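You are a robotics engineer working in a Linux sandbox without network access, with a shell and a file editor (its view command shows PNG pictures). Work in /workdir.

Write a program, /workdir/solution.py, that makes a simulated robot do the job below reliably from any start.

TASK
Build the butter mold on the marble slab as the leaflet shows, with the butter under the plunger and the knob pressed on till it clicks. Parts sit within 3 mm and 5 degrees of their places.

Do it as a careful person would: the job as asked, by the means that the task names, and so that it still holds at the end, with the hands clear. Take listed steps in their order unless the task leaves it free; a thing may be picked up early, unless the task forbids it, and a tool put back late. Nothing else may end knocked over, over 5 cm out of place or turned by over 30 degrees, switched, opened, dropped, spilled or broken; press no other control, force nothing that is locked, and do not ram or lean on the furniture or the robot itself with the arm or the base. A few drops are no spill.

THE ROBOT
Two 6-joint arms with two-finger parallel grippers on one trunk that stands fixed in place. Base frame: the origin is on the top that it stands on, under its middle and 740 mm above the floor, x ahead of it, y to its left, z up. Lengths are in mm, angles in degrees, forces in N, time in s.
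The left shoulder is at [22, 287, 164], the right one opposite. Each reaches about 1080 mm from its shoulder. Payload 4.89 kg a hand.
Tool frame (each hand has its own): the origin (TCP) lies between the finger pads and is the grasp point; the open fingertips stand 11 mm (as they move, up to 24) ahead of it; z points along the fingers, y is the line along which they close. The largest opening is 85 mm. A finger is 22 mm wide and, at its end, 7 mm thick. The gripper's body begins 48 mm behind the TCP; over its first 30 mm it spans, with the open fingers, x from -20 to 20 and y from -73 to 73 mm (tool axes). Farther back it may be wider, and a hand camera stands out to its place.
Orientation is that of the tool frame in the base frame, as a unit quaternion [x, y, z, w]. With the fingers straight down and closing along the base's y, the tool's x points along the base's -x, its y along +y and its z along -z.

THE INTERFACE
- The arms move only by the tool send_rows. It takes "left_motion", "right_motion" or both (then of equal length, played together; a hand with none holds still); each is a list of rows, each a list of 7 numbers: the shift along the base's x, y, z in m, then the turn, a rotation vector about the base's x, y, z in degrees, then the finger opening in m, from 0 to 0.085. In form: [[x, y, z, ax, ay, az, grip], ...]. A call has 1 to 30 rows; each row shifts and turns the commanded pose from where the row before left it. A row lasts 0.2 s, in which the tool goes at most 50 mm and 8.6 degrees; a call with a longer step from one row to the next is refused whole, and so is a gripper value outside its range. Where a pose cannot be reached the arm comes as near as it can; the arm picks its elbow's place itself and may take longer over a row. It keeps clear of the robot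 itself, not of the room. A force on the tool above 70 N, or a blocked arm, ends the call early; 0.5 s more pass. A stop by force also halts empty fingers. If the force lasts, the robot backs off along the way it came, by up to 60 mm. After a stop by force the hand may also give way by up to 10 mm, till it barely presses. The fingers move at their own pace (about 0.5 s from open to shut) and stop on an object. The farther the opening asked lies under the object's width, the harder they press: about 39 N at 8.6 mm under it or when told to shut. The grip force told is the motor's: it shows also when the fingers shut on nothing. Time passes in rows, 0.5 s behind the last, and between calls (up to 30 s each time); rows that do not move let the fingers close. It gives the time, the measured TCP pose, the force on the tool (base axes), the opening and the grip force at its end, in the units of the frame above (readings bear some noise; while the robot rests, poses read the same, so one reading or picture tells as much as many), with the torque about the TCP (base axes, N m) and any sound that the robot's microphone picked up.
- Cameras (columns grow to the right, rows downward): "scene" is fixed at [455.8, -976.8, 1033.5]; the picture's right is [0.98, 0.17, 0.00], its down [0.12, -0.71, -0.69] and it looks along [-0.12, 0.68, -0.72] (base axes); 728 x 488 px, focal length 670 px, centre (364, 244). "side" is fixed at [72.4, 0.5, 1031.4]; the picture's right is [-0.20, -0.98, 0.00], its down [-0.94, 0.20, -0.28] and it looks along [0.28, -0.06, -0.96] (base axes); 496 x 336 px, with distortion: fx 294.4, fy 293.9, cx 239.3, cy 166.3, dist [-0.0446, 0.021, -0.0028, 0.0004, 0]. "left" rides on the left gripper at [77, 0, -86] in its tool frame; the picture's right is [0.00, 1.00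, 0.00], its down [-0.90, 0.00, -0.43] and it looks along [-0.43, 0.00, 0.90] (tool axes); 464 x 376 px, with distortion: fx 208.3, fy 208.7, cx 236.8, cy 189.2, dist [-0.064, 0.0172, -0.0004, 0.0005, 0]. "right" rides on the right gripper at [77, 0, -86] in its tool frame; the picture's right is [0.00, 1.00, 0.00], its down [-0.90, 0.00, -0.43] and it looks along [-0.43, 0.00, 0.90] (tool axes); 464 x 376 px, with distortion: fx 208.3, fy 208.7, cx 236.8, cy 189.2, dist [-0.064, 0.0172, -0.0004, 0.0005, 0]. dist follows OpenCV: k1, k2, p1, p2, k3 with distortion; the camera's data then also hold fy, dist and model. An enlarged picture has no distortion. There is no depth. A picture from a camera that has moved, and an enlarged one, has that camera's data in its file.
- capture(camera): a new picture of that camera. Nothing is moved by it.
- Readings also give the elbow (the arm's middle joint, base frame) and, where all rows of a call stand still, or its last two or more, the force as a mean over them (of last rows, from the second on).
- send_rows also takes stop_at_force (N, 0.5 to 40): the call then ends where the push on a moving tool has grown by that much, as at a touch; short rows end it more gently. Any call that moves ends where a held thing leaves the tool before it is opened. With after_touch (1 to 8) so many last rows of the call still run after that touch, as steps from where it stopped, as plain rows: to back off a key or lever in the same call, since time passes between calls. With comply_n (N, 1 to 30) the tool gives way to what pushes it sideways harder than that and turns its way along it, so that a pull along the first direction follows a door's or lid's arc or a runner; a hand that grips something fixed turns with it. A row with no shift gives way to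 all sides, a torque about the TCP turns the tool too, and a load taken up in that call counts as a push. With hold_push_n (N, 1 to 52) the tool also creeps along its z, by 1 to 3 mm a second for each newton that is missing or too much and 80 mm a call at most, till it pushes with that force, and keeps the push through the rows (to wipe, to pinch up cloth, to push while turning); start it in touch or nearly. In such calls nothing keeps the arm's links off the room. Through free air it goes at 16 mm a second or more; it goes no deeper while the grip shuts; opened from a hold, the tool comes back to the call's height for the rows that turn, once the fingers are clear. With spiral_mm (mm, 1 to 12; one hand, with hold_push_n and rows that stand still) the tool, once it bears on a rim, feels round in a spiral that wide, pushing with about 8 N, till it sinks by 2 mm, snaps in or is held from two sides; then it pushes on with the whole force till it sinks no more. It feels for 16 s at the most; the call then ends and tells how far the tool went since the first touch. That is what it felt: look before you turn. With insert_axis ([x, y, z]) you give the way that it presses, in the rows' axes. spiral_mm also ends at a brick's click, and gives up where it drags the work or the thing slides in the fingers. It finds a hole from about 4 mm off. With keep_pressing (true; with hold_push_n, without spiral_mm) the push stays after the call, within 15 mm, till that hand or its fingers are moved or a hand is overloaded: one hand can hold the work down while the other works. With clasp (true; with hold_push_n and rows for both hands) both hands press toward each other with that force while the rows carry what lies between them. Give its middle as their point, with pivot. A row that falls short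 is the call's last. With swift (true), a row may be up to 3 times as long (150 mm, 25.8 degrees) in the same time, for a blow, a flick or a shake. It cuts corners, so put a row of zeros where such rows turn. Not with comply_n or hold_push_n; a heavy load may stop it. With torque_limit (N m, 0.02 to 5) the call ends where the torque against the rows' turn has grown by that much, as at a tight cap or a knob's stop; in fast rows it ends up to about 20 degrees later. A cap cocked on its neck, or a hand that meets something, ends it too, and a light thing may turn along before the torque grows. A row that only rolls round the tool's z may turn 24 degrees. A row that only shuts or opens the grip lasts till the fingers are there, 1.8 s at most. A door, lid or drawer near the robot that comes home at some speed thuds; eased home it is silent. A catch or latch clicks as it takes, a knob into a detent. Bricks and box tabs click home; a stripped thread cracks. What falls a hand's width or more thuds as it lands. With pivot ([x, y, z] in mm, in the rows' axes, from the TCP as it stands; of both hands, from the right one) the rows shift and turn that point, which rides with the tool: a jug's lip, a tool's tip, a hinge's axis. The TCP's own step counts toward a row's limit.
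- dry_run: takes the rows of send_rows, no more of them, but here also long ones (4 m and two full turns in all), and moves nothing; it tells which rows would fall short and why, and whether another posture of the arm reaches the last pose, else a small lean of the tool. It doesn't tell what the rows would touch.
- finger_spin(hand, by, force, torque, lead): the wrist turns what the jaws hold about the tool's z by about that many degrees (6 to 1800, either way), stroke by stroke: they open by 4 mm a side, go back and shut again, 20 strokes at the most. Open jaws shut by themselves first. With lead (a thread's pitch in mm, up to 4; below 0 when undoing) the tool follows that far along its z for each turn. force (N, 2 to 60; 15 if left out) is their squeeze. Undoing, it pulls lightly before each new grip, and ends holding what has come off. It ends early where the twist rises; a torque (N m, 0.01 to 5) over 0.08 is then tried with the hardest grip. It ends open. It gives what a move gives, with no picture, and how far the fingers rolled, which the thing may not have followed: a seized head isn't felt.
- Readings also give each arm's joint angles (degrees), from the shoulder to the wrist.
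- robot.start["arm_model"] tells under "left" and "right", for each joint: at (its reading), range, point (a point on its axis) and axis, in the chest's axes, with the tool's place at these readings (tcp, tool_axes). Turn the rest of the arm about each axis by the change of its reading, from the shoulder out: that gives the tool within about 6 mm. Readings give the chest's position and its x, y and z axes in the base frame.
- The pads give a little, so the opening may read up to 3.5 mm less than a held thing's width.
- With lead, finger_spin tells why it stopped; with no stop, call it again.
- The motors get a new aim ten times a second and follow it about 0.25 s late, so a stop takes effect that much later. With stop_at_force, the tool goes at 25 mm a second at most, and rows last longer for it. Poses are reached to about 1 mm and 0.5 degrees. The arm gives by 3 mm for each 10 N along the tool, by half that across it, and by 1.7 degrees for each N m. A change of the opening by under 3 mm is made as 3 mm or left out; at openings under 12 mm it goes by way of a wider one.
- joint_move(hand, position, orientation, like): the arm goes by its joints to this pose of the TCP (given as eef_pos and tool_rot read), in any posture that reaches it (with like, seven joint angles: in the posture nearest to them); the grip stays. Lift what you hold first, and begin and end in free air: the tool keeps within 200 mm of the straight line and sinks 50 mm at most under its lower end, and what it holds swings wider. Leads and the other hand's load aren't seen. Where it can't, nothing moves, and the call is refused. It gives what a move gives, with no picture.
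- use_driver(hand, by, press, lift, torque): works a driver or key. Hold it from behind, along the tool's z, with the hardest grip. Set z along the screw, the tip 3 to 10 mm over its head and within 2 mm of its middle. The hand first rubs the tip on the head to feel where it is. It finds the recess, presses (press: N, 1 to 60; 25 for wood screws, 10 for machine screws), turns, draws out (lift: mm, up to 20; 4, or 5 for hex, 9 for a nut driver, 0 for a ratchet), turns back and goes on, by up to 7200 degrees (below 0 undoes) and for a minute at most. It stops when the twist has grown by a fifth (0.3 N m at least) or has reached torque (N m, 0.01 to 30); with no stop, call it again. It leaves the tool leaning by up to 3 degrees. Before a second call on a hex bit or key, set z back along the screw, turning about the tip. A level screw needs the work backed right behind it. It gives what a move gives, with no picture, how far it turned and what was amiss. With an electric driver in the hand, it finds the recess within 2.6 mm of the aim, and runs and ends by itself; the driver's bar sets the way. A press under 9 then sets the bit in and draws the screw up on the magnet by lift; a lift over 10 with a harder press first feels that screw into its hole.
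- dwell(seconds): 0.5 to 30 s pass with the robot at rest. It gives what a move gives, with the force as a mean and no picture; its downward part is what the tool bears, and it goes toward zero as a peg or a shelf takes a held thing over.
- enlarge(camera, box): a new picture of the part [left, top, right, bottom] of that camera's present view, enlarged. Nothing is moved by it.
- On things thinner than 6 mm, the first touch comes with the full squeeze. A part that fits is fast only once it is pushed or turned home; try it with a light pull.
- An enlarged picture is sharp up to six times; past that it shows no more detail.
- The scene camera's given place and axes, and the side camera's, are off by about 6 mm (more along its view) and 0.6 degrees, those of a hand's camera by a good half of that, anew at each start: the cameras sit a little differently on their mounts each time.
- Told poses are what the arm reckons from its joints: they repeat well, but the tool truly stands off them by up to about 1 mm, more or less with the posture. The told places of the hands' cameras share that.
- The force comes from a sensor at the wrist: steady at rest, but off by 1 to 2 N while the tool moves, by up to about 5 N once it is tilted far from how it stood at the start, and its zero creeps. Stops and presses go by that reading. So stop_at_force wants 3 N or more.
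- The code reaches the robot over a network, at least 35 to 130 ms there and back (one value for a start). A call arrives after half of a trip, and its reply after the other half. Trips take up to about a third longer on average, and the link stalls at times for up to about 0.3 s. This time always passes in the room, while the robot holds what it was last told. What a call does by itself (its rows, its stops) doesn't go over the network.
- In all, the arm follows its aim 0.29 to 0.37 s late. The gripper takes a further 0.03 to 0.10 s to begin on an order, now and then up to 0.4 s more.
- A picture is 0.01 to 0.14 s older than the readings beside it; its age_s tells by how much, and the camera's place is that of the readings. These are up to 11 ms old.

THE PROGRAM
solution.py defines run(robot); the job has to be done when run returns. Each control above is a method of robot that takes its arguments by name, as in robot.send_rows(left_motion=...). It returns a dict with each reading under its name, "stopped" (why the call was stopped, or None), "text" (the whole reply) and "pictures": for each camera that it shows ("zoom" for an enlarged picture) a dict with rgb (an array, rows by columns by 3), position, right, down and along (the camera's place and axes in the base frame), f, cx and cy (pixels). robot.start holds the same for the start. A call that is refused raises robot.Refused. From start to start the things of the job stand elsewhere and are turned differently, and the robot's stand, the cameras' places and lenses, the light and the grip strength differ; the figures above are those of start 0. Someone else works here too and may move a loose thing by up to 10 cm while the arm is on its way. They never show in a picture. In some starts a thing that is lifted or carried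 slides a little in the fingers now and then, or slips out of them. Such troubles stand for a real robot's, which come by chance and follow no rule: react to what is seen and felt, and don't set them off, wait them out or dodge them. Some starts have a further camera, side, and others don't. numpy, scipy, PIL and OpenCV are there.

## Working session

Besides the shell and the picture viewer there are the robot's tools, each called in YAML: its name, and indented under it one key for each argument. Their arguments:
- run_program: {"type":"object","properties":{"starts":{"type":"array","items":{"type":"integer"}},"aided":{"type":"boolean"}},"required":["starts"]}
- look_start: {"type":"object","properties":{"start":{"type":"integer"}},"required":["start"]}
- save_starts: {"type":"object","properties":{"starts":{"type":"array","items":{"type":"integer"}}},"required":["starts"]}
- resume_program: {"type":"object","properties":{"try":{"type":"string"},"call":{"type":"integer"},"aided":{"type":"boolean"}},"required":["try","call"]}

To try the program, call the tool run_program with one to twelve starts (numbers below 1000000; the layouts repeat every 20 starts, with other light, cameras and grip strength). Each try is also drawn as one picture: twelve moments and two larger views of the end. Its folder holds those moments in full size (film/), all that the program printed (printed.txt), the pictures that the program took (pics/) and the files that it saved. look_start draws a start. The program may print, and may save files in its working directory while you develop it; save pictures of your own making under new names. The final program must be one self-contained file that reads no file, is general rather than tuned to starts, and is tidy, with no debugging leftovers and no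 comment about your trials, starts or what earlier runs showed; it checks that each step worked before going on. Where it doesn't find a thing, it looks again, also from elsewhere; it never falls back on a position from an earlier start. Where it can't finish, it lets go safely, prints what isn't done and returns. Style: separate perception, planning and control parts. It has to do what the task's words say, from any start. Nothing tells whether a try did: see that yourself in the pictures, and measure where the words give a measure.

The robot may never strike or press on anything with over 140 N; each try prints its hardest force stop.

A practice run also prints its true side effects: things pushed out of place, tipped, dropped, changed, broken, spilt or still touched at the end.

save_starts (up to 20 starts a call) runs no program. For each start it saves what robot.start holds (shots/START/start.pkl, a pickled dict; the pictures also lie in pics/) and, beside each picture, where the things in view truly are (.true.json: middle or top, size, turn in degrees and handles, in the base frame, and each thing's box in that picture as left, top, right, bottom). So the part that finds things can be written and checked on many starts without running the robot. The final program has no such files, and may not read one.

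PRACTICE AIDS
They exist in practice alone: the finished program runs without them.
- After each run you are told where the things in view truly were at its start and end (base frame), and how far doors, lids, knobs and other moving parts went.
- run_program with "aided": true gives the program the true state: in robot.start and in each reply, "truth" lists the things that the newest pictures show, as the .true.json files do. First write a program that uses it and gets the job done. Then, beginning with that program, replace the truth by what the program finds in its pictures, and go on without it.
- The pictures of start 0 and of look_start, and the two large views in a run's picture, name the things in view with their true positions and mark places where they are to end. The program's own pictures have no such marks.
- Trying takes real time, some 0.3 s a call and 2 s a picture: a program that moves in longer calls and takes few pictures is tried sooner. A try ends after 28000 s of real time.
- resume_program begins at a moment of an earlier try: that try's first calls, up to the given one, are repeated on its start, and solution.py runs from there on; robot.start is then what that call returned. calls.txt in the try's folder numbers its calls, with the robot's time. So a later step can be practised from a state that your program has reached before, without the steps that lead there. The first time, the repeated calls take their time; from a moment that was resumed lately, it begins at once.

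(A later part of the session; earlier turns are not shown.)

```bash
cd /workdir && cat dev/fit0.py dev/show.py summ.py mont.py
```

```text
from kin0 import *
from scipy.optimize import least_squares
from PIL import Image
def unit(v): return v/np.maximum(np.linalg.norm(v,axis=-1,keepdims=True),1e-9)
def apply(T,P): return P@T[:3,:3].T+T[:3,3]
def twist(x): return pose(Ro.from_rotvec(x[3:6],degrees=True).as_matrix(),x[:3])
def loft(rings,hollow=False):
    R=np.array(rings,float); N=np.roll(R,-1,1)
    side=unit(np.cross(N[:-1]-R[:-1]+N[1:]-R[1:],R[1:]-R[:-1]))*(-1 if hollow else 1)
    ax=unit(np.cross(R[0],N[0]).sum(0)); cap=np.broadcast_to(ax,R[:1].shape)
    F=np.concatenate([-cap,side,cap])
    around=np.stack([R,N,F[:-1],F[1:]],2).reshape(-1,4,3)
    along=np.stack([R[:-1],R[1:],side,np.roll(side,1,1)],2).reshape(-1,4,3)
    return np.concatenate([around,along])
def circle(r,x=0,n=32):
    t=np.arange(n)*2*np.pi/n; return np.c_[x+r*np.cos(t),r*np.sin(t)]
def rect(a,b,r=0,y=0):
    if not r: return np.array([[a,b],[-a,b],[-a,-b],[a,-b]])/2+[0,y]
    t=np.radians(np.linspace(0,90,6)); return np.concatenate([c+r*np.c_[np.cos(t+k*np.pi/2),np.sin(t+k*np.pi/2)] for k,c in enumerate(rect(a-2*r,b-2*r))])
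def flat(o,z): return np.c_[o,np.full(len(o),z)]
def prism(o,z0,z1): return [flat(o,z0),flat(o,z1)]
def lathe(pr,x=0): return [flat(circle(r,x),z) for r,z in pr]
def upright(o,t): o=np.array(o,float); return [np.c_[o[:,0],np.full(len(o),y),o[:,1]] for y in (t/2,-t/2)]
from scipy.spatial import ConvexHull
def hull(rings):
    return np.unique(ConvexHull(np.concatenate(rings)).equations.round(5),axis=0)
def box(x0,x1,w,z0,z1): return hull(prism(rect(x1-x0,w)+[(x0+x1)/2,0],z0,z1))
def slab(L=190,W=140,gl=152,gw=12,gy=32,gd=8):
    return np.concatenate([loft(prism(rect(L,W),0,28))]+[loft(prism(rect(gl,gw,y=s*gy),28-gd,28),True) for s in(-1,1)]),[box(-L/2,L/2,W,0,28)]
def longb(L=150,t=10,nx=50,nw=12,nd=22,H=60):
    a,b=nx-nw/2,nx+nw/2; h=[(L/2,0),(L/2,H),(b,H),(b,H-nd),(a,H-nd),(a,H)]
    return loft(upright(h+[(-x,z) for x,z in h[::-1]],t)),[box(-L/2,L/2,t,0,H-nd),box(-a,a,t,0,H),box(b,L/2,t,0,H),box(-L/2,-b,t,0,H)]
def short(L=104,t=10,nx=32,nw=12,nd=28,H=52,pr=4,tr=3,ch=2,top=68):
    a,b=nx-nw/2,nx+nw/2; h=[(a,0),(a,nd),(b,nd),(b,0),(L/2,0),(L/2,H)]; peg=lathe([(pr,H),(pr,top-ch),(tr,top)])
    return np.concatenate([loft(upright(h+[(-x,z) for x,z in h[::-1]],t)),loft(peg)]),[box(-L/2,L/2,t,nd,H),box(-a,a,t,0,H),box(b,L/2,t,0,H),box(-L/2,-b,t,0,H),hull(peg)]
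def yoke(L=132,W=36,r=8,cr=9.5,hr=5,hx=50,H=12):
    b=prism(rect(L,W,r),0,H)
    return np.concatenate([loft(b)]+[loft(lathe([(q,0),(q,H)],x),True) for q,x in((cr,0),(hr,hx),(hr,-hx))]),[hull(b)]
def plunger(L=88,W=52,H=10,sr=8,sh=55,sc=1.5,st=6.8,tr=5,tc=1.5,tt=4,top=67):
    b=prism(rect(L,W),0,H); s=lathe([(sr,H),(sr,sh-sc),(st,sh)]); t=lathe([(tr,sh),(tr,top-tc),(tt,top)])
    return np.concatenate([loft(b),loft(s),loft(t)]),[hull(b),hull(s),hull(t)]
def knob(nr=10.5,nh=11,R=19,zc=22,H=14):
    t=np.radians(np.linspace(-52,84,14)); b=lathe(list(zip(R*np.cos(t),zc+H*np.sin(t)))); n=lathe([(nr,0),(nr,nh)])
    return np.concatenate([loft(b),loft(n)]),[hull(b),hull(n)]
def butter(L=84,W=48,H=30,r=3):
    t=np.radians([10,30,50,70,90]); k=r*(1-np.sin(t)); z=r*(1-np.cos(t))
    b=[flat(rect(L-2*a,W-2*a,r-a+.01),c) for a,c in list(zip(k,z))+list(zip(k[::-1],H-z[::-1]))]
    return loft(b),[hull(b)]
def hidden(P,C,planes):
    s=P@planes[:,:3].T+planes[:,3]+.25; d=(C-P)@planes[:,:3].T
    with np.errstate(all='ignore'): t=-s/d
    return np.where(d<0,t,0).max(1).clip(0)<np.where(d>0,t,1).min(1).clip(max=1)
class V:
    def __init__(s,P):
        s.P=P; s.T0=pose(Ro.from_matrix(np.c_[P['right'],P['down'],P['along']]).as_matrix(),P['position']); s.f=P['f']; s.c=np.array([P['cx'],P['cy']])+OFF
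        s.img=cv2.GaussianBlur(P['rgb'].astype(np.float32),(0,0),.8); s.T=s.T0
    def proj(s,X,T=None):
        d=apply(np.linalg.inv(s.T if T is None else T),X); return s.c+s.f*d[:,:2]/d[:,2:]
OFF=np.array([-.5,-.5])
def samples(E,solids,T,v,step=2.5):
    n=np.maximum(1,np.round(np.linalg.norm(E[:,1]-E[:,0],axis=1)/step)).astype(int); idx=np.repeat(np.arange(len(E)),n); fr=np.concatenate([(np.arange(k)+.5)/k for k in n])
    e=E[idx]; P=e[:,0]+fr[:,None]*(e[:,1]-e[:,0]); C=apply(np.linalg.inv(T),v.T[:3,3])
    f1=((C-P)*e[:,2]).sum(1)>0; f2=((C-P)*e[:,3]).sum(1)>0
    ok=(f1!=f2)|((f1|f2)&((e[:,2]*e[:,3]).sum(1)<.8))
    for s in solids: ok[ok]=~hidden(P[ok],C,s)
    return idx[ok],fr[ok]
def pts(E,idx,fr): e=E[idx]; return e[:,0]+fr[:,None]*(e[:,1]-e[:,0]),unit(e[:,1]-e[:,0])
def match(E,solids,T,v,rng):
    idx,fr=samples(E,solids,T,v); P,t=pts(E,idx,fr); u=v.proj(apply(T,P)); d=unit(v.proj(apply(T,P+.1*t))-u); n=np.c_[-d[:,1],d[:,0]]
    h,w=v.img.shape[:2]; ok=(u[:,0]>4)&(u[:,0]<w-5)&(u[:,1]>4)&(u[:,1]<h-5); idx,fr,u,d,n=idx[ok],fr[ok],u[ok],d[ok],n[ok]
    s=np.arange(-rng-1,rng+1.1,.5); pr=0
    for k in(-1.5,0,1.5):
        g=(u[:,None]+s[None,:,None]*n[:,None]+k*d[:,None]).astype(np.float32); pr=pr+cv2.remap(v.img,g[...,0],g[...,1],cv2.INTER_CUBIC,borderMode=cv2.BORDER_REPLICATE)/3
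    G=np.linalg.norm(pr[:,2:]-pr[:,:-2],axis=2); s=s[1:-1]; pk=(G[:,1:-1]>=G[:,:-2])&(G[:,1:-1]>=G[:,2:])
    sc=G[:,1:-1]*pk*np.exp(-.5*(s[1:-1]/rng)**2); j=sc.argmax(1)+1; i=np.arange(len(j)); a,b,c=G[i,j-1],G[i,j],G[i,j+1]
    o=s[j]+.5*(.5*(a-c)/np.minimum(a-2*b+c,-1e-6)).clip(-1,1); ok=sc.max(1)>5
    return idx[ok],fr[ok],(u+o[:,None]*n)[ok],n[ok]
def overlay(E,solids,T,v,sc=2):
    im=cv2.resize(v.P['rgb'],None,fx=sc,fy=sc,interpolation=cv2.INTER_CUBIC); idx,fr=samples(E,solids,T,v,1.5)
    for p in v.proj(apply(T,pts(E,idx,fr)[0])): cv2.circle(im,tuple(((p+.5)*sc-.5).round().astype(int).tolist()),1,(0,255,255),-1)
    return cv2.copyMakeBorder(im,0,400*sc-im.shape[0],0,0,cv2.BORDER_CONSTANT) if im.shape[0]<400*sc else im[:400*sc]
def setcal(vs,x):
    for v in vs: Tt=v.P['tool']; v.T=Tt@pose(p=CAM[:3,3])@twist(x)@pose(p=-CAM[:3,3])@np.linalg.inv(Tt)@v.T0
import inspect
def fit(fn,T,vs,free=(),cal=None,fitcal=False,level=False,perview=0,rngs=(14,10,6,4,3,2,2),dims=None):
    dims=dims or {k:float(p.default) for k,p in inspect.signature(fn).parameters.items()}
    cal=np.zeros(6) if cal is None else cal; pv=np.zeros((len(vs),3))
    def place(c,pv):
        setcal(vs,c)
        for v,o in zip(vs,pv): v.T=pose(p=o)@v.T
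    for it,r in enumerate(rngs):
        place(cal,pv); E,S=fn(**dims); M=[match(E,S,T,v,r) for v in vs]; fr=free if it>1 else ()
        def res(x):
            place(cal+x[6:12]*fitcal,pv+x[12+len(fr):].reshape(-1,3)*(perview>0)); E2=fn(**{**dims,**{k:dims[k]+d for k,d in zip(fr,x[12:])}})[0] if any(x[12:12+len(fr)]) else E
            T2=T@twist(x[:6]*([1,1,0,0,0,1] if level else 1))
            return np.concatenate([((v.proj(apply(T2,pts(E2,i,f)[0]))-u)*n).sum(1) for v,(i,f,u,n) in zip(vs,M)]+[x*.02,((pv+x[12+len(fr):].reshape(-1,3))*perview).ravel()])
        o=least_squares(res,np.zeros(12+len(fr)+3*len(vs)),loss='cauchy',f_scale=max(.4,r/5),diff_step=None,max_nfev=8); x=o.x
        T=T@twist(x[:6]*([1,1,0,0,0,1] if level else 1)); cal=cal+x[6:12]*fitcal; pv=pv+x[12+len(fr):].reshape(-1,3)*(perview>0)
        for k,d in zip(fr,x[12:]): dims[k]+=d
    place(cal,pv)
    print(fn.__name__,'p',T[:3,3].round(2),'ypr',Ro.from_matrix(T[:3,:3]).as_euler('ZYX',degrees=True).round(2),'cal',cal.round(2),'med',np.median(abs(o.fun)).round(2),{k:round(float(v),2) for k,v in dims.items()})
    if perview: print(pv.round(2).tolist())
    return T,cal,dims
import pickle,sys
from PIL import Image
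D=pickle.load(open(sys.argv[1],'rb')); cols=int(sys.argv[2]); keys=sys.argv[3:]
w,h=464,384; M=Image.new('RGB',(w*cols,h*((len(keys)+cols-1)//cols)))
for i,k in enumerate(keys): M.paste(Image.fromarray(D[k]['rgb']),(i%cols*w,i//cols*h))
M.save('/tmp/m.png')
import json,glob,pickle
for s in range(20):
    d=pickle.load(open(f'shots/{s}/start.pkl','rb'))
    print('== start',s,list(d['pictures']),d['left_eef_pos'],d['right_eef_pos'],d['chest position'])
    seen={}
    for f in glob.glob(f'shots/{s}/pics/*.true.json'):
        for t in json.load(open(f))['things']:
            seen[(t['name'],tuple(t['centre']))]=t
    for k in sorted(seen):
        t=seen[k]
        print('  ',t['name'],[int(x) for x in t['centre']],[int(x) for x in t['size']],t['yaw'],t['tilt'],t['foot_top_z'],{a:b for a,b in t.items() if a not in('name','centre','size','yaw','tilt','foot_top_z','box')} or '')
import sys
from PIL import Image
out=sys.argv[1]; cols=int(sys.argv[2]); fs=sys.argv[3:]
ims=[Image.open(f).convert('RGB') for f in fs]
w=max(i.width for i in ims);h=max(i.height for i in ims)
M=Image.new('RGB',(w*cols,h*((len(ims)+cols-1)//cols)))
for k,i in enumerate(ims): M.paste(i,(k%cols*w,k//cols*h))
M.save(out)
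```

run_program:
  starts: [20,24,28,37]
  aided: true

```text
start 20: the program ran to its end; ended at 85 s after 46 calls; force stops 0; side effects: none; picture: runs/007_start20/film.png
truly, at the start (base frame, mm): marble slab middle [317.0, -57.0, 14.0], turned -92.0 degrees; long mold board middle [437.0, 214.0, 38.0], turned -93.0 degrees; short mold board middle [383.0, 217.0, 42.0], turned -93.0 degrees; long mold board middle [329.0, 220.0, 38.0], turned -93.0 degrees; short mold board middle [276.0, 223.0, 42.0], turned -93.0 degrees; cold butter block middle [420.0, -265.0, 23.0], turned 19.0 degrees; butter plunger middle [449.0, -412.0, 39.0], turned 28.0 degrees; mold yoke middle [207.0, -354.0, 13.0], turned 122.0 degrees; plunger knob middle [322.0, -252.0, 26.0], turned -88.0 degrees; butter mold leaflet middle [597.0, -40.0, 133.0], turned -90.0 degrees; green rack board middle [356.0, 219.0, 10.0], turned -93.0 degrees; green parts board middle [325.0, -297.0, 9.0], turned -88.0 degrees; notebook middle [581.0, -550.0, 7.0], turned -86.0 degrees; ball of twine middle [626.0, 510.0, 35.0], turned -160.0 degrees
truly, at the end (base frame, mm): marble slab middle [317.0, -57.0, 14.0], turned -92.0 degrees; long mold board middle [437.0, 214.0, 38.0], turned -93.0 degrees; short mold board middle [383.0, 217.0, 42.0], turned -93.0 degrees; long mold board middle [329.0, 220.0, 38.0], turned -93.0 degrees; short mold board middle [276.0, 223.0, 42.0], turned -93.0 degrees; cold butter block middle [420.0, -265.0, 23.0], turned 19.0 degrees; butter plunger middle [449.0, -412.0, 39.0], turned 28.0 degrees; mold yoke middle [207.0, -354.0, 13.0], turned 122.0 degrees; plunger knob middle [322.0, -252.0, 26.0], turned -88.0 degrees;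 green parts board middle [325.0, -297.0, 9.0], turned -88.0 degrees; green rack board middle [356.0, 219.0, 10.0], turned -93.0 degrees; butter mold leaflet middle [597.0, -40.0, 133.0], turned -90.0 degrees

start 24: the program ran to its end; ended at 87 s after 46 calls; force stops 0; side effects: none; picture: runs/007_start24/film.png
truly, at the start (base frame, mm): marble slab middle [259.0, 60.0, 14.0], turned -94.0 degrees; long mold board middle [368.0, 332.0, 38.0], turned -92.0 degrees; short mold board middle [314.0, 334.0, 42.0], turned -92.0 degrees; long mold board middle [260.0, 335.0, 38.0], turned -92.0 degrees; short mold board middle [206.0, 337.0, 42.0], turned -92.0 degrees; cold butter block middle [359.0, -193.0, 23.0], turned 56.0 degrees; butter plunger middle [393.0, -291.0, 42.0], turned -2.0 degrees; mold yoke middle [195.0, -170.0, 22.0], turned -13.0 degrees; plunger knob middle [257.0, -69.0, 17.0], turned -41.0 degrees; butter mold leaflet middle [545.0, 30.0, 133.0], turned -86.0 degrees; green parts board middle [303.0, -194.0, 9.0], turned -88.0 degrees; green rack board middle [287.0, 334.0, 10.0], turned -92.0 degrees; ball of twine middle [576.0, 610.0, 35.0], turned -160.0 degrees
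truly, at the end (base frame, mm): marble slab middle [259.0, 60.0, 14.0], turned -94.0 degrees; long mold board middle [368.0, 332.0, 38.0], turned -92.0 degrees; short mold board middle [314.0, 334.0, 42.0], turned -92.0 degrees; long mold board middle [260.0, 335.0, 38.0], turned -92.0 degrees; short mold board middle [206.0, 337.0, 42.0], turned -92.0 degrees; cold butter block middle [359.0, -193.0, 23.0], turned 56.0 degrees; butter plunger middle [393.0, -291.0, 42.0], turned -2.0 degrees; mold yoke middle [195.0, -170.0, 22.0], turned -13.0 degrees; plunger knob middle [257.0, -69.0, 17.0], turned -41.0 degrees; green rack board middle [287.0, 334.0, 10.0], turned -92.0 degrees; green parts board middle [303.0, -194.0, 9.0], turned -88.0 degrees

start 28: the program ran to its end; ended at 82 s after 46 calls; force stops 0; side effects: none; picture: runs/007_start28/film.png
truly, at the start (base frame, mm): marble slab middle [270.0, 83.0, 14.0], turned -95.0 degrees; long mold board middle [377.0, 319.0, 38.0], turned -98.0 degrees; short mold board middle [324.0, 327.0, 42.0], turned -98.0 degrees; long mold board middle [270.0, 334.0, 38.0], turned -98.0 degrees; short mold board middle [217.0, 342.0, 42.0], turned -98.0 degrees; cold butter block middle [262.0, -102.0, 22.0], turned 178.0 degrees; butter plunger middle [314.0, -278.0, 42.0], turned 134.0 degrees; mold yoke middle [121.0, -236.0, 10.0], turned -118.0 degrees; plunger knob middle [271.0, -173.0, 26.0], turned -84.0 degrees; butter mold leaflet middle [548.0, 86.0, 133.0], turned -93.0 degrees; ball of twine middle [576.0, 610.0, 35.0], turned -160.0 degrees; green rack board middle [297.0, 331.0, 10.0], turned -98.0 degrees
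truly, at the end (base frame, mm): marble slab middle [270.0, 83.0, 14.0], turned -95.0 degrees; long mold board middle [377.0, 319.0, 38.0], turned -98.0 degrees; short mold board middle [324.0, 327.0, 42.0], turned -98.0 degrees; long mold board middle [270.0, 334.0, 38.0], turned -98.0 degrees; short mold board middle [217.0, 342.0, 42.0], turned -98.0 degrees; cold butter block middle [262.0, -102.0, 22.0], turned 178.0 degrees; butter plunger middle [314.0, -278.0, 42.0], turned 134.0 degrees; mold yoke middle [121.0, -236.0, 10.0], turned -118.0 degrees; plunger knob middle [271.0, -173.0, 26.0], turned -84.0 degrees; green rack board middle [297.0, 331.0, 10.0], turned -98.0 degrees; green parts board middle [278.0, -217.0, 9.0], turned -84.0 degrees; butter mold leaflet middle [548.0, 86.0, 133.0], turned -93.0 degrees

start 37: the program ran to its end; ended at 81 s after 46 calls; force stops 0; side effects: none; picture: runs/007_start37/film.png
truly, at the start (base frame, mm): marble slab middle [264.0, 74.0, 14.0], turned -103.0 degrees; long mold board middle [383.0, 309.0, 38.0], turned -97.0 degrees; short mold board middle [329.0, 316.0, 42.0], turned -97.0 degrees; long mold board middle [276.0, 322.0, 38.0], turned -97.0 degrees; short mold board middle [222.0, 328.0, 42.0], turned -97.0 degrees; cold butter block middle [379.0, -183.0, 23.0], turned -12.0 degrees; butter plunger middle [336.0, -283.0, 42.0], turned 157.0 degrees; mold yoke middle [192.0, -278.0, 12.0], turned -82.0 degrees; plunger knob middle [248.0, -51.0, 18.0], turned 138.0 degrees; butter mold leaflet middle [556.0, 108.0, 133.0], turned -89.0 degrees; ball of twine middle [576.0, 610.0, 35.0], turned -160.0 degrees; green parts board middle [306.0, -215.0, 9.0], turned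 -84.0 degrees; green rack board middle [302.0, 319.0, 10.0], turned -97.0 degrees
truly, at the end (base frame, mm): marble slab middle [264.0, 74.0, 14.0], turned -103.0 degrees; long mold board middle [383.0, 309.0, 38.0], turned -97.0 degrees; short mold board middle [329.0, 316.0, 42.0], turned -97.0 degrees; long mold board middle [276.0, 322.0, 38.0], turned -97.0 degrees; short mold board middle [222.0, 328.0, 42.0], turned -97.0 degrees; cold butter block middle [379.0, -183.0, 23.0], turned -12.0 degrees; butter plunger middle [360.0, -245.0, 42.0], turned 152.0 degrees; mold yoke middle [192.0, -278.0, 12.0], turned -82.0 degrees; plunger knob middle [248.0, -51.0, 18.0], turned 138.0 degrees; green rack board middle [302.0, 319.0, 10.0], turned -97.0 degrees; green parts board middle [306.0, -215.0, 9.0], turned -84.0 degrees; butter mold leaflet middle [556.0, 108.0, 133.0], turned -89.0 degrees
```

run_program:
  starts: [21,22,23,25,26,30,31,33,35,36,39,29]
  aided: true

```text
start 21: the program ran to its end; ended at 86 s after 46 calls; force stops 0; side effects: none; picture: runs/008_start21/film.png
truly, at the start (base frame, mm): marble slab middle [281.0, 60.0, 14.0], turned -97.0 degrees; long mold board middle [379.0, 349.0, 38.0], turned -84.0 degrees; short mold board middle [326.0, 344.0, 42.0], turned -84.0 degrees; long mold board middle [272.0, 338.0, 38.0], turned -84.0 degrees; short mold board middle [218.0, 333.0, 42.0], turned -84.0 degrees; cold butter block middle [345.0, -165.0, 23.0], turned -179.0 degrees; butter plunger middle [393.0, -273.0, 40.0], turned -7.0 degrees; mold yoke middle [184.0, -288.0, 14.0], turned 160.0 degrees; plunger knob middle [356.0, -89.0, 26.0], turned 151.0 degrees; butter mold leaflet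 middle [536.0, 93.0, 133.0], turned -90.0 degrees; ball of twine middle [576.0, 610.0, 35.0], turned -160.0 degrees; green rack board middle [299.0, 341.0, 10.0], turned -84.0 degrees; notebook middle [531.0, -450.0, 7.0], turned -86.0 degrees; green parts board middle [266.0, -188.0, 9.0], turned -90.0 degrees
truly, at the end (base frame, mm): marble slab middle [281.0, 60.0, 14.0], turned -97.0 degrees; long mold board middle [379.0, 349.0, 38.0], turned -84.0 degrees; short mold board middle [326.0, 344.0, 42.0], turned -84.0 degrees; long mold board middle [272.0, 338.0, 38.0], turned -84.0 degrees; short mold board middle [218.0, 333.0, 42.0], turned -84.0 degrees; cold butter block middle [345.0, -165.0, 23.0], turned -179.0 degrees; butter plunger middle [393.0, -273.0, 40.0], turned -7.0 degrees; mold yoke middle [184.0, -288.0, 14.0], turned 160.0 degrees; plunger knob middle [356.0, -89.0, 26.0], turned 151.0 degrees; green rack board middle [299.0, 341.0, 10.0], turned -84.0 degrees; green parts board middle [266.0, -188.0, 9.0], turned -90.0 degrees; butter mold leaflet middle [528.0, 90.0, 133.0], turned -92.0 degrees

start 22: the program ran to its end; ended at 97 s after 46 calls; force stops 0; side effects: none; picture: runs/008_start22/film.png
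truly, at the start (base frame, mm): marble slab middle [255.0, 94.0, 14.0], turned -89.0 degrees; long mold board middle [365.0, 310.0, 38.0], turned -96.0 degrees; short mold board middle [312.0, 316.0, 42.0], turned -96.0 degrees; long mold board middle [258.0, 321.0, 38.0], turned -96.0 degrees; short mold board middle [204.0, 327.0, 42.0], turned -96.0 degrees; cold butter block middle [343.0, -204.0, 23.0], turned -17.0 degrees; butter plunger middle [300.0, -295.0, 41.0], turned 103.0 degrees; mold yoke middle [173.0, -149.0, 24.0], turned 90.0 degrees; plunger knob middle [261.0, -143.0, 26.0], turned -154.0 degrees; butter mold leaflet middle [539.0, 111.0, 133.0], turned -87.0 degrees; green rack board middle [285.0, 318.0, 10.0], turned -96.0 degrees; ball of twine middle [576.0, 610.0, 35.0], turned -160.0 degrees; green parts board middle [267.0, -172.0, 9.0], turned -100.0 degrees
truly, at the end (base frame, mm): marble slab middle [255.0, 94.0, 14.0], turned -89.0 degrees; long mold board middle [365.0, 310.0, 38.0], turned -96.0 degrees; short mold board middle [312.0, 316.0, 42.0], turned -96.0 degrees; long mold board middle [258.0, 321.0, 38.0], turned -96.0 degrees; short mold board middle [204.0, 327.0, 42.0], turned -96.0 degrees; cold butter block middle [343.0, -204.0, 23.0], turned -17.0 degrees; butter plunger middle [300.0, -295.0, 41.0], turned 103.0 degrees; mold yoke middle [173.0, -149.0, 24.0], turned 90.0 degrees; plunger knob middle [261.0, -143.0, 26.0], turned -154.0 degrees; green rack board middle [285.0, 318.0, 10.0], turned -96.0 degrees; green parts board middle [267.0, -172.0, 9.0], turned -100.0 degrees; butter mold leaflet middle [539.0, 111.0, 133.0], turned -87.0 degrees

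start 23: the program ran to its end; ended at 87 s after 46 calls; force stops 0; side effects: none; picture: runs/008_start23/film.png
truly, at the start (base frame, mm): marble slab middle [315.0, 25.0, 14.0], turned -78.0 degrees; long mold board middle [417.0, 270.0, 38.0], turned -101.0 degrees; short mold board middle [363.0, 280.0, 42.0], turned -101.0 degrees; long mold board middle [310.0, 290.0, 38.0], turned -101.0 degrees; short mold board middle [257.0, 301.0, 42.0], turned -101.0 degrees; cold butter block middle [392.0, -166.0, 23.0], turned -78.0 degrees; butter plunger middle [365.0, -339.0, 42.0], turned 140.0 degrees; mold yoke middle [205.0, -284.0, 16.0], turned -33.0 degrees; plunger knob middle [235.0, -145.0, 26.0], turned -14.0 degrees; butter mold leaflet middle [591.0, -28.0, 133.0], turned -90.0 degrees; green rack board middle [337.0, 285.0, 10.0], turned -101.0 degrees; green parts board middle [335.0, -234.0, 9.0], turned -78.0 degrees
truly, at the end (base frame, mm): marble slab middle [315.0, 25.0, 14.0], turned -78.0 degrees; long mold board middle [417.0, 270.0, 38.0], turned -101.0 degrees; short mold board middle [363.0, 280.0, 42.0], turned -101.0 degrees; long mold board middle [310.0, 290.0, 38.0], turned -101.0 degrees; short mold board middle [257.0, 301.0, 42.0], turned -101.0 degrees; cold butter block middle [392.0, -166.0, 23.0], turned -78.0 degrees; butter plunger middle [365.0, -339.0, 42.0], turned 140.0 degrees; mold yoke middle [205.0, -284.0, 16.0], turned -33.0 degrees; plunger knob middle [235.0, -145.0, 26.0], turned -14.0 degrees; green parts board middle [335.0, -234.0, 9.0], turned -78.0 degrees; green rack board middle [337.0, 285.0, 10.0], turned -101.0 degrees; butter mold leaflet middle [591.0, -28.0,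 133.0], turned -90.0 degrees

start 25: the program ran to its end; ended at 85 s after 46 calls; force stops 0; side effects: none; picture: runs/008_start25/film.png
truly, at the start (base frame, mm): marble slab middle [325.0, 61.0, 14.0], turned -83.0 degrees; long mold board middle [430.0, 337.0, 38.0], turned -92.0 degrees; short mold board middle [376.0, 339.0, 42.0], turned -92.0 degrees; long mold board middle [322.0, 340.0, 38.0], turned -92.0 degrees; short mold board middle [268.0, 342.0, 42.0], turned -92.0 degrees; cold butter block middle [427.0, -167.0, 23.0], turned -39.0 degrees; butter plunger middle [442.0, -292.0, 42.0], turned 77.0 degrees; mold yoke middle [240.0, -273.0, 14.0], turned -73.0 degrees; plunger knob middle [294.0, -120.0, 26.0], turned 36.0 degrees; butter mold leaflet middle [595.0, 65.0, 133.0], turned -89.0 degrees; green rack board middle [349.0, 339.0, 10.0], turned -92.0 degrees; ball of twine middle [626.0, 610.0, 35.0], turned -160.0 degrees; green parts board middle [346.0, -195.0, 9.0], turned -90.0 degrees
truly, at the end (base frame, mm): marble slab middle [325.0, 61.0, 14.0], turned -83.0 degrees; long mold board middle [430.0, 337.0, 38.0], turned -92.0 degrees; short mold board middle [376.0, 339.0, 42.0], turned -92.0 degrees; long mold board middle [322.0, 340.0, 38.0], turned -92.0 degrees; short mold board middle [268.0, 342.0, 42.0], turned -92.0 degrees; cold butter block middle [427.0, -167.0, 23.0], turned -39.0 degrees; butter plunger middle [442.0, -292.0, 42.0], turned 77.0 degrees; mold yoke middle [240.0, -273.0, 14.0], turned -73.0 degrees; plunger knob middle [294.0, -120.0, 26.0], turned 36.0 degrees; green rack board middle [349.0, 339.0, 10.0], turned -92.0 degrees; green parts board middle [346.0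, -195.0, 9.0], turned -90.0 degrees

start 26: the program ran to its end; ended at 91 s after 46 calls; force stops 0; side effects: none; picture: runs/008_start26/film.png
truly, at the start (base frame, mm): marble slab middle [287.0, 89.0, 14.0], turned -85.0 degrees; long mold board middle [360.0, 310.0, 38.0], turned -92.0 degrees; short mold board middle [306.0, 312.0, 42.0], turned -92.0 degrees; long mold board middle [252.0, 313.0, 38.0], turned -92.0 degrees; short mold board middle [198.0, 315.0, 42.0], turned -92.0 degrees; cold butter block middle [366.0, -145.0, 23.0], turned 121.0 degrees; butter plunger middle [282.0, -315.0, 42.0], turned -105.0 degrees; mold yoke middle [120.0, -161.0, 6.0], turned -121.0 degrees; plunger knob middle [276.0, -170.0, 26.0], turned -102.0 degrees; butter mold leaflet middle [538.0, 80.0, 133.0], turned -90.0 degrees; ball of twine middle [576.0, 610.0, 35.0], turned -160.0 degrees; green parts board middle [269.0, -214.0, 9.0], turned -102.0 degrees; notebook middle [531.0, -450.0, 7.0], turned -86.0 degrees; green rack board middle [279.0, 312.0, 10.0], turned -92.0 degrees
truly, at the end (base frame, mm): marble slab middle [287.0, 89.0, 14.0], turned -85.0 degrees; long mold board middle [360.0, 310.0, 38.0], turned -92.0 degrees; short mold board middle [306.0, 312.0, 42.0], turned -92.0 degrees; long mold board middle [252.0, 313.0, 38.0], turned -92.0 degrees; short mold board middle [198.0, 315.0, 42.0], turned -92.0 degrees; cold butter block middle [366.0, -145.0, 23.0], turned 121.0 degrees; butter plunger middle [282.0, -315.0, 42.0], turned -105.0 degrees; mold yoke middle [120.0, -161.0, 6.0], turned -121.0 degrees; plunger knob middle [276.0, -170.0, 26.0], turned -102.0 degrees; green rack board middle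 [279.0, 312.0, 10.0], turned -92.0 degrees; green parts board middle [269.0, -214.0, 9.0], turned -102.0 degrees; butter mold leaflet middle [538.0, 80.0, 133.0], turned -90.0 degrees

start 30: the program ran to its end; ended at 88 s after 46 calls; force stops 0; side effects: none; picture: runs/008_start30/film.png
truly, at the start (base frame, mm): marble slab middle [246.0, 17.0, 14.0], turned -97.0 degrees; long mold board middle [322.0, 264.0, 38.0], turned -84.0 degrees; short mold board middle [269.0, 258.0, 42.0], turned -84.0 degrees; long mold board middle [215.0, 252.0, 38.0], turned -84.0 degrees; short mold board middle [161.0, 246.0, 42.0], turned -84.0 degrees; cold butter block middle [282.0, -189.0, 23.0], turned -128.0 degrees; butter plunger middle [359.0, -357.0, 42.0], turned 172.0 degrees; mold yoke middle [96.0, -281.0, 15.0], turned 180.0 degrees; plunger knob middle [143.0, -128.0, 18.0], turned 124.0 degrees; butter mold leaflet middle [505.0, 9.0, 133.0], turned -91.0 degrees; green rack board middle [242.0, 255.0, 10.0], turned -84.0 degrees; ball of twine middle [526.0, 560.0, 35.0], turned -160.0 degrees; green parts board middle [261.0, -264.0, 9.0], turned -94.0 degrees; notebook middle [481.0, -500.0, 7.0], turned -86.0 degrees
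truly, at the end (base frame, mm): marble slab middle [246.0, 17.0, 14.0], turned -97.0 degrees; long mold board middle [322.0, 264.0, 38.0], turned -84.0 degrees; short mold board middle [269.0, 258.0, 42.0], turned -84.0 degrees; long mold board middle [215.0, 252.0, 38.0], turned -84.0 degrees; short mold board middle [161.0, 246.0, 42.0], turned -84.0 degrees; cold butter block middle [282.0, -189.0, 23.0], turned -128.0 degrees; butter plunger middle [359.0, -357.0, 42.0], turned 172.0 degrees; mold yoke middle [96.0, -281.0, 15.0], turned 180.0 degrees; plunger knob middle [143.0, -128.0, 18.0], turned 124.0 degrees; green parts board middle [261.0, -264.0, 9.0], turned -94.0 degrees; green rack board middle [242.0, 255.0, 10.0], turned -84.0 degrees; butter mold leaflet middle [505.0, 9.0, 133.0], turned -91.0 degrees; ball of twine middle [526.0, 560.0, 35.0], turned -160.0 degrees

start 31: the program ran to its end; ended at 91 s after 46 calls; force stops 0; side effects: none; picture: runs/008_start31/film.png
truly, at the start (base frame, mm): marble slab middle [342.0, 41.0, 14.0], turned -87.0 degrees; long mold board middle [441.0, 314.0, 38.0], turned -87.0 degrees; short mold board middle [387.0, 312.0, 42.0], turned -87.0 degrees; long mold board middle [333.0, 309.0, 38.0], turned -87.0 degrees; short mold board middle [279.0, 306.0, 42.0], turned -87.0 degrees; cold butter block middle [430.0, -231.0, 23.0], turned -171.0 degrees; butter plunger middle [421.0, -370.0, 40.0], turned -126.0 degrees; mold yoke middle [171.0, -230.0, 6.0], turned -48.0 degrees; plunger knob middle [339.0, -118.0, 18.0], turned -71.0 degrees; butter mold leaflet middle [603.0, -27.0, 133.0], turned -91.0 degrees; green rack board middle [360.0, 310.0, 10.0], turned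 -87.0 degrees; green parts board middle [346.0, -245.0, 9.0], turned -90.0 degrees; notebook middle [581.0, -500.0, 7.0], turned -86.0 degrees; ball of twine middle [626.0, 560.0, 35.0], turned -160.0 degrees
truly, at the end (base frame, mm): marble slab middle [342.0, 41.0, 14.0], turned -87.0 degrees; long mold board middle [441.0, 314.0, 38.0], turned -87.0 degrees; short mold board middle [387.0, 312.0, 42.0], turned -87.0 degrees; long mold board middle [333.0, 309.0, 38.0], turned -87.0 degrees; short mold board middle [279.0, 306.0, 42.0], turned -87.0 degrees; cold butter block middle [430.0, -231.0, 23.0], turned -171.0 degrees; butter plunger middle [421.0, -370.0, 40.0], turned -126.0 degrees; mold yoke middle [171.0, -230.0, 6.0], turned -48.0 degrees; plunger knob middle [339.0, -118.0, 18.0], turned -71.0 degrees; green parts board middle [346.0, -245.0, 9.0], turned -90.0 degrees; green rack board middle [360.0, 310.0, 10.0], turned -87.0 degrees

start 33: the program ran to its end; ended at 86 s after 46 calls; force stops 0; side effects: none; picture: runs/008_start33/film.png
truly, at the start (base frame, mm): marble slab middle [257.0, 45.0, 14.0], turned -77.0 degrees; long mold board middle [359.0, 347.0, 38.0], turned -85.0 degrees; short mold board middle [305.0, 343.0, 42.0], turned -85.0 degrees; long mold board middle [251.0, 338.0, 38.0], turned -85.0 degrees; short mold board middle [197.0, 334.0, 42.0], turned -85.0 degrees; cold butter block middle [401.0, -247.0, 23.0], turned 157.0 degrees; butter plunger middle [297.0, -320.0, 40.0], turned -76.0 degrees; mold yoke middle [136.0, -188.0, 11.0], turned 146.0 degrees; plunger knob middle [304.0, -189.0, 26.0], turned 29.0 degrees; green rack board middle [278.0, 341.0, 10.0], turned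 -85.0 degrees; butter mold leaflet middle [540.0, 35.0, 133.0], turned -93.0 degrees; ball of twine middle [576.0, 610.0, 35.0], turned -160.0 degrees; green parts board middle [296.0, -195.0, 9.0], turned -90.0 degrees; notebook middle [531.0, -450.0, 7.0], turned -86.0 degrees
truly, at the end (base frame, mm): marble slab middle [257.0, 45.0, 14.0], turned -77.0 degrees; long mold board middle [359.0, 347.0, 38.0], turned -85.0 degrees; short mold board middle [305.0, 343.0, 42.0], turned -85.0 degrees; long mold board middle [251.0, 338.0, 38.0], turned -85.0 degrees; short mold board middle [197.0, 334.0, 42.0], turned -85.0 degrees; cold butter block middle [401.0, -247.0, 23.0], turned 157.0 degrees; butter plunger middle [297.0, -320.0, 40.0], turned -76.0 degrees; mold yoke middle [136.0, -188.0, 11.0], turned 146.0 degrees; plunger knob middle [304.0, -189.0, 26.0], turned 29.0 degrees; green rack board middle [278.0, 341.0, 10.0], turned -85.0 degrees; green parts board middle [296.0, -195.0, 9.0], turned -90.0 degrees

start 35: the program ran to its end; ended at 91 s after 46 calls; force stops 0; side effects: none; picture: runs/008_start35/film.png
truly, at the start (base frame, mm): marble slab middle [266.0, -35.0, 14.0], turned -101.0 degrees; long mold board middle [373.0, 220.0, 38.0], turned -87.0 degrees; short mold board middle [319.0, 217.0, 42.0], turned -87.0 degrees; long mold board middle [265.0, 214.0, 38.0], turned -87.0 degrees; short mold board middle [211.0, 211.0, 42.0], turned -87.0 degrees; cold butter block middle [366.0, -211.0, 23.0], turned 116.0 degrees; butter plunger middle [325.0, -372.0, 42.0], turned 179.0 degrees; mold yoke middle [189.0, -295.0, 22.0], turned 107.0 degrees; plunger knob middle [405.0, -329.0, 26.0],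 turned 12.0 degrees; butter mold leaflet middle [535.0, -27.0, 133.0], turned -88.0 degrees; notebook middle [531.0, -550.0, 7.0], turned -86.0 degrees; green rack board middle [292.0, 216.0, 10.0], turned -87.0 degrees
truly, at the end (base frame, mm): marble slab middle [266.0, -35.0, 14.0], turned -101.0 degrees; long mold board middle [373.0, 220.0, 38.0], turned -87.0 degrees; short mold board middle [319.0, 217.0, 42.0], turned -87.0 degrees; long mold board middle [265.0, 214.0, 38.0], turned -87.0 degrees; short mold board middle [211.0, 211.0, 42.0], turned -87.0 degrees; cold butter block middle [366.0, -211.0, 23.0], turned 116.0 degrees; butter plunger middle [325.0, -372.0, 42.0], turned 179.0 degrees; mold yoke middle [189.0, -295.0, 22.0], turned 107.0 degrees; plunger knob middle [405.0, -329.0, 26.0], turned 12.0 degrees; green parts board middle [296.0, -295.0, 9.0], turned -90.0 degrees; green rack board middle [292.0, 216.0, 10.0], turned -87.0 degrees; butter mold leaflet middle [535.0, -27.0, 133.0], turned -88.0 degrees

start 36: the program ran to its end; ended at 90 s after 46 calls; force stops 0; side effects: none; picture: runs/008_start36/film.png
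truly, at the start (base frame, mm): marble slab middle [259.0, 39.0, 14.0], turned -97.0 degrees; long mold board middle [368.0, 365.0, 38.0], turned -78.0 degrees; short mold board middle [315.0, 353.0, 42.0], turned -78.0 degrees; long mold board middle [263.0, 342.0, 38.0], turned -78.0 degrees; short mold board middle [210.0, 330.0, 42.0], turned -78.0 degrees; cold butter block middle [380.0, -129.0, 23.0], turned 86.0 degrees; butter plunger middle [367.0, -314.0, 42.0], turned -77.0 degrees; mold yoke middle [171.0, -243.0, 19.0], turned 167.0 degrees; plunger knob middle [270.0, -169.0, 26.0], turned -136.0 degrees; butter mold leaflet middle [541.0, 64.0, 133.0], turned -89.0 degrees; ball of twine middle [576.0, 610.0, 35.0], turned -160.0 degrees; green parts board middle [287.0, -220.0, 9.0], turned -83.0 degrees; notebook middle [531.0, -450.0, 7.0], turned -86.0 degrees; green rack board middle [289.0, 347.0, 10.0], turned -78.0 degrees
truly, at the end (base frame, mm): marble slab middle [259.0, 39.0, 14.0], turned -97.0 degrees; long mold board middle [368.0, 365.0, 38.0], turned -78.0 degrees; short mold board middle [315.0, 353.0, 42.0], turned -78.0 degrees; long mold board middle [263.0, 342.0, 38.0], turned -78.0 degrees; short mold board middle [210.0, 330.0, 42.0], turned -78.0 degrees; cold butter block middle [380.0, -129.0, 23.0], turned 86.0 degrees; butter plunger middle [367.0, -314.0, 42.0], turned -77.0 degrees; mold yoke middle [171.0, -243.0, 19.0], turned 167.0 degrees; plunger knob middle [270.0, -169.0, 26.0], turned -136.0 degrees; green rack board middle [289.0, 347.0, 10.0], turned -78.0 degrees; green parts board middle [287.0, -220.0, 9.0], turned -83.0 degrees; butter mold leaflet middle [541.0, 64.0, 133.0], turned -89.0 degrees

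start 39: the program ran to its end; ended at 87 s after 46 calls; force stops 0; side effects: none; picture: runs/008_start39/film.png
truly, at the start (base frame, mm): marble slab middle [265.0, 77.0, 14.0], turned -101.0 degrees; long mold board middle [377.0, 352.0, 38.0], turned -82.0 degrees; short mold board middle [324.0, 345.0, 42.0], turned -82.0 degrees; long mold board middle [270.0, 337.0, 38.0], turned -82.0 degrees; short mold board middle [217.0, 330.0, 42.0], turned -82.0 degrees; cold butter block middle [382.0, -133.0, 23.0], turned 85.0 degrees; butter plunger middle [384.0, -287.0, 42.0], turned 24.0 degrees; mold yoke middle [165.0, -240.0, 12.0], turned -109.0 degrees; plunger knob middle [182.0, -76.0, 18.0], turned 87.0 degrees; butter mold leaflet middle [543.0, 30.0, 133.0], turned -91.0 degrees; green rack board middle [297.0, 341.0, 10.0], turned -82.0 degrees; green parts board middle [292.0, -217.0, 9.0], turned -98.0 degrees; ball of twine middle [576.0, 610.0, 35.0], turned -160.0 degrees
truly, at the end (base frame, mm): marble slab middle [265.0, 77.0, 14.0], turned -101.0 degrees; long mold board middle [377.0, 352.0, 38.0], turned -82.0 degrees; short mold board middle [324.0, 345.0, 42.0], turned -82.0 degrees; long mold board middle [270.0, 337.0, 38.0], turned -82.0 degrees; short mold board middle [217.0, 330.0, 42.0], turned -82.0 degrees; cold butter block middle [382.0, -133.0, 23.0], turned 85.0 degrees; butter plunger middle [384.0, -287.0, 42.0], turned 24.0 degrees; mold yoke middle [165.0, -240.0, 12.0], turned -109.0 degrees; plunger knob middle [182.0, -76.0, 18.0], turned 87.0 degrees; green rack board middle [297.0, 341.0, 10.0], turned -82.0 degrees; green parts board middle [292.0, -217.0, 9.0], turned -98.0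 degrees

start 29: the program ran to its end; ended at 96 s after 46 calls; force stops 0; side effects: none; picture: runs/008_start29/film.png
truly, at the start (base frame, mm): marble slab middle [321.0, 119.0, 14.0], turned -84.0 degrees; long mold board middle [407.0, 395.0, 38.0], turned -78.0 degrees; short mold board middle [355.0, 383.0, 42.0], turned -78.0 degrees; long mold board middle [302.0, 372.0, 38.0], turned -78.0 degrees; short mold board middle [249.0, 360.0, 42.0], turned -78.0 degrees; cold butter block middle [371.0, -106.0, 23.0], turned -81.0 degrees; butter plunger middle [389.0, -261.0, 42.0], turned -83.0 degrees; mold yoke middle [242.0, -242.0, 14.0], turned 15.0 degrees; plunger knob middle [299.0, -104.0, 26.0], turned 55.0 degrees; butter mold leaflet middle [599.0, 90.0, 133.0], turned -90.0 degrees; green rack board middle [328.0, 378.0, 10.0], turned -78.0 degrees; ball of twine middle [626.0, 660.0, 35.0], turned -160.0 degrees; green parts board middle [311.0, -172.0, 9.0], turned -81.0 degrees
truly, at the end (base frame, mm): marble slab middle [321.0, 119.0, 14.0], turned -84.0 degrees; long mold board middle [407.0, 395.0, 38.0], turned -78.0 degrees; short mold board middle [355.0, 383.0, 42.0], turned -78.0 degrees; long mold board middle [302.0, 372.0, 38.0], turned -78.0 degrees; short mold board middle [249.0, 360.0, 42.0], turned -78.0 degrees; cold butter block middle [371.0, -106.0, 23.0], turned -81.0 degrees; butter plunger middle [389.0, -261.0, 42.0], turned -83.0 degrees; mold yoke middle [242.0, -242.0, 14.0], turned 15.0 degrees; plunger knob middle [299.0, -104.0, 26.0], turned 55.0 degrees; green rack board middle [328.0, 378.0, 10.0], turned -78.0 degrees; green parts board middle [311.0, -172.0, 9.0], turned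 -81.0 degrees
```

```bash
cd /workdir && python3 - <<'E'
import pickle
D=pickle.load(open('runs/007_start24/D.pkl','rb'))
print([k for k in D]); print({k:(v.shape if hasattr(v,'shape') else v) for k,v in D['wide_right'].items()})
from PIL import Image
keys=[k for k in D if k!='truth']
cols=5;w,h=464,384
M=Image.new('RGB',(w*cols,h*((len(keys)+cols-1)//cols)))
for i,k in enumerate(keys): M.paste(Image.fromarray(D[k]['rgb']),(i%cols*w,i//cols*h))
M.save('/tmp/m.png')
E
cat runs/007_start*/printed.txt
```

```text
['wide_right', 'half0_right', 'half1_right', 'wide_left', 'half0_left', 'half1_left', 'slab_right0', 'slab_right1', 'slab_right2', 'cold butter block0_right0', 'cold butter block0_right1', 'butter plunger1_right0', 'butter plunger1_right1', 'mold yoke2_right0', 'mold yoke2_right1', 'plunger knob3_right0', 'plunger knob3_right1', 'slab_left0', 'slab_left1', 'slab_left2', 'long mold board0_left0', 'long mold board0_left1', 'short mold board1_left0', 'short mold board1_left1', 'truth']
{'position': (3,), 'right': (3,), 'down': (3,), 'along': (3,), 'f': 196.4, 'cx': 237.1, 'cy': 190.8, 'age_s': 0.049, 'rgb': (380, 464, 3), 'tool': (4, 4), 'hand': 'right', 'other': (4, 4)}
```

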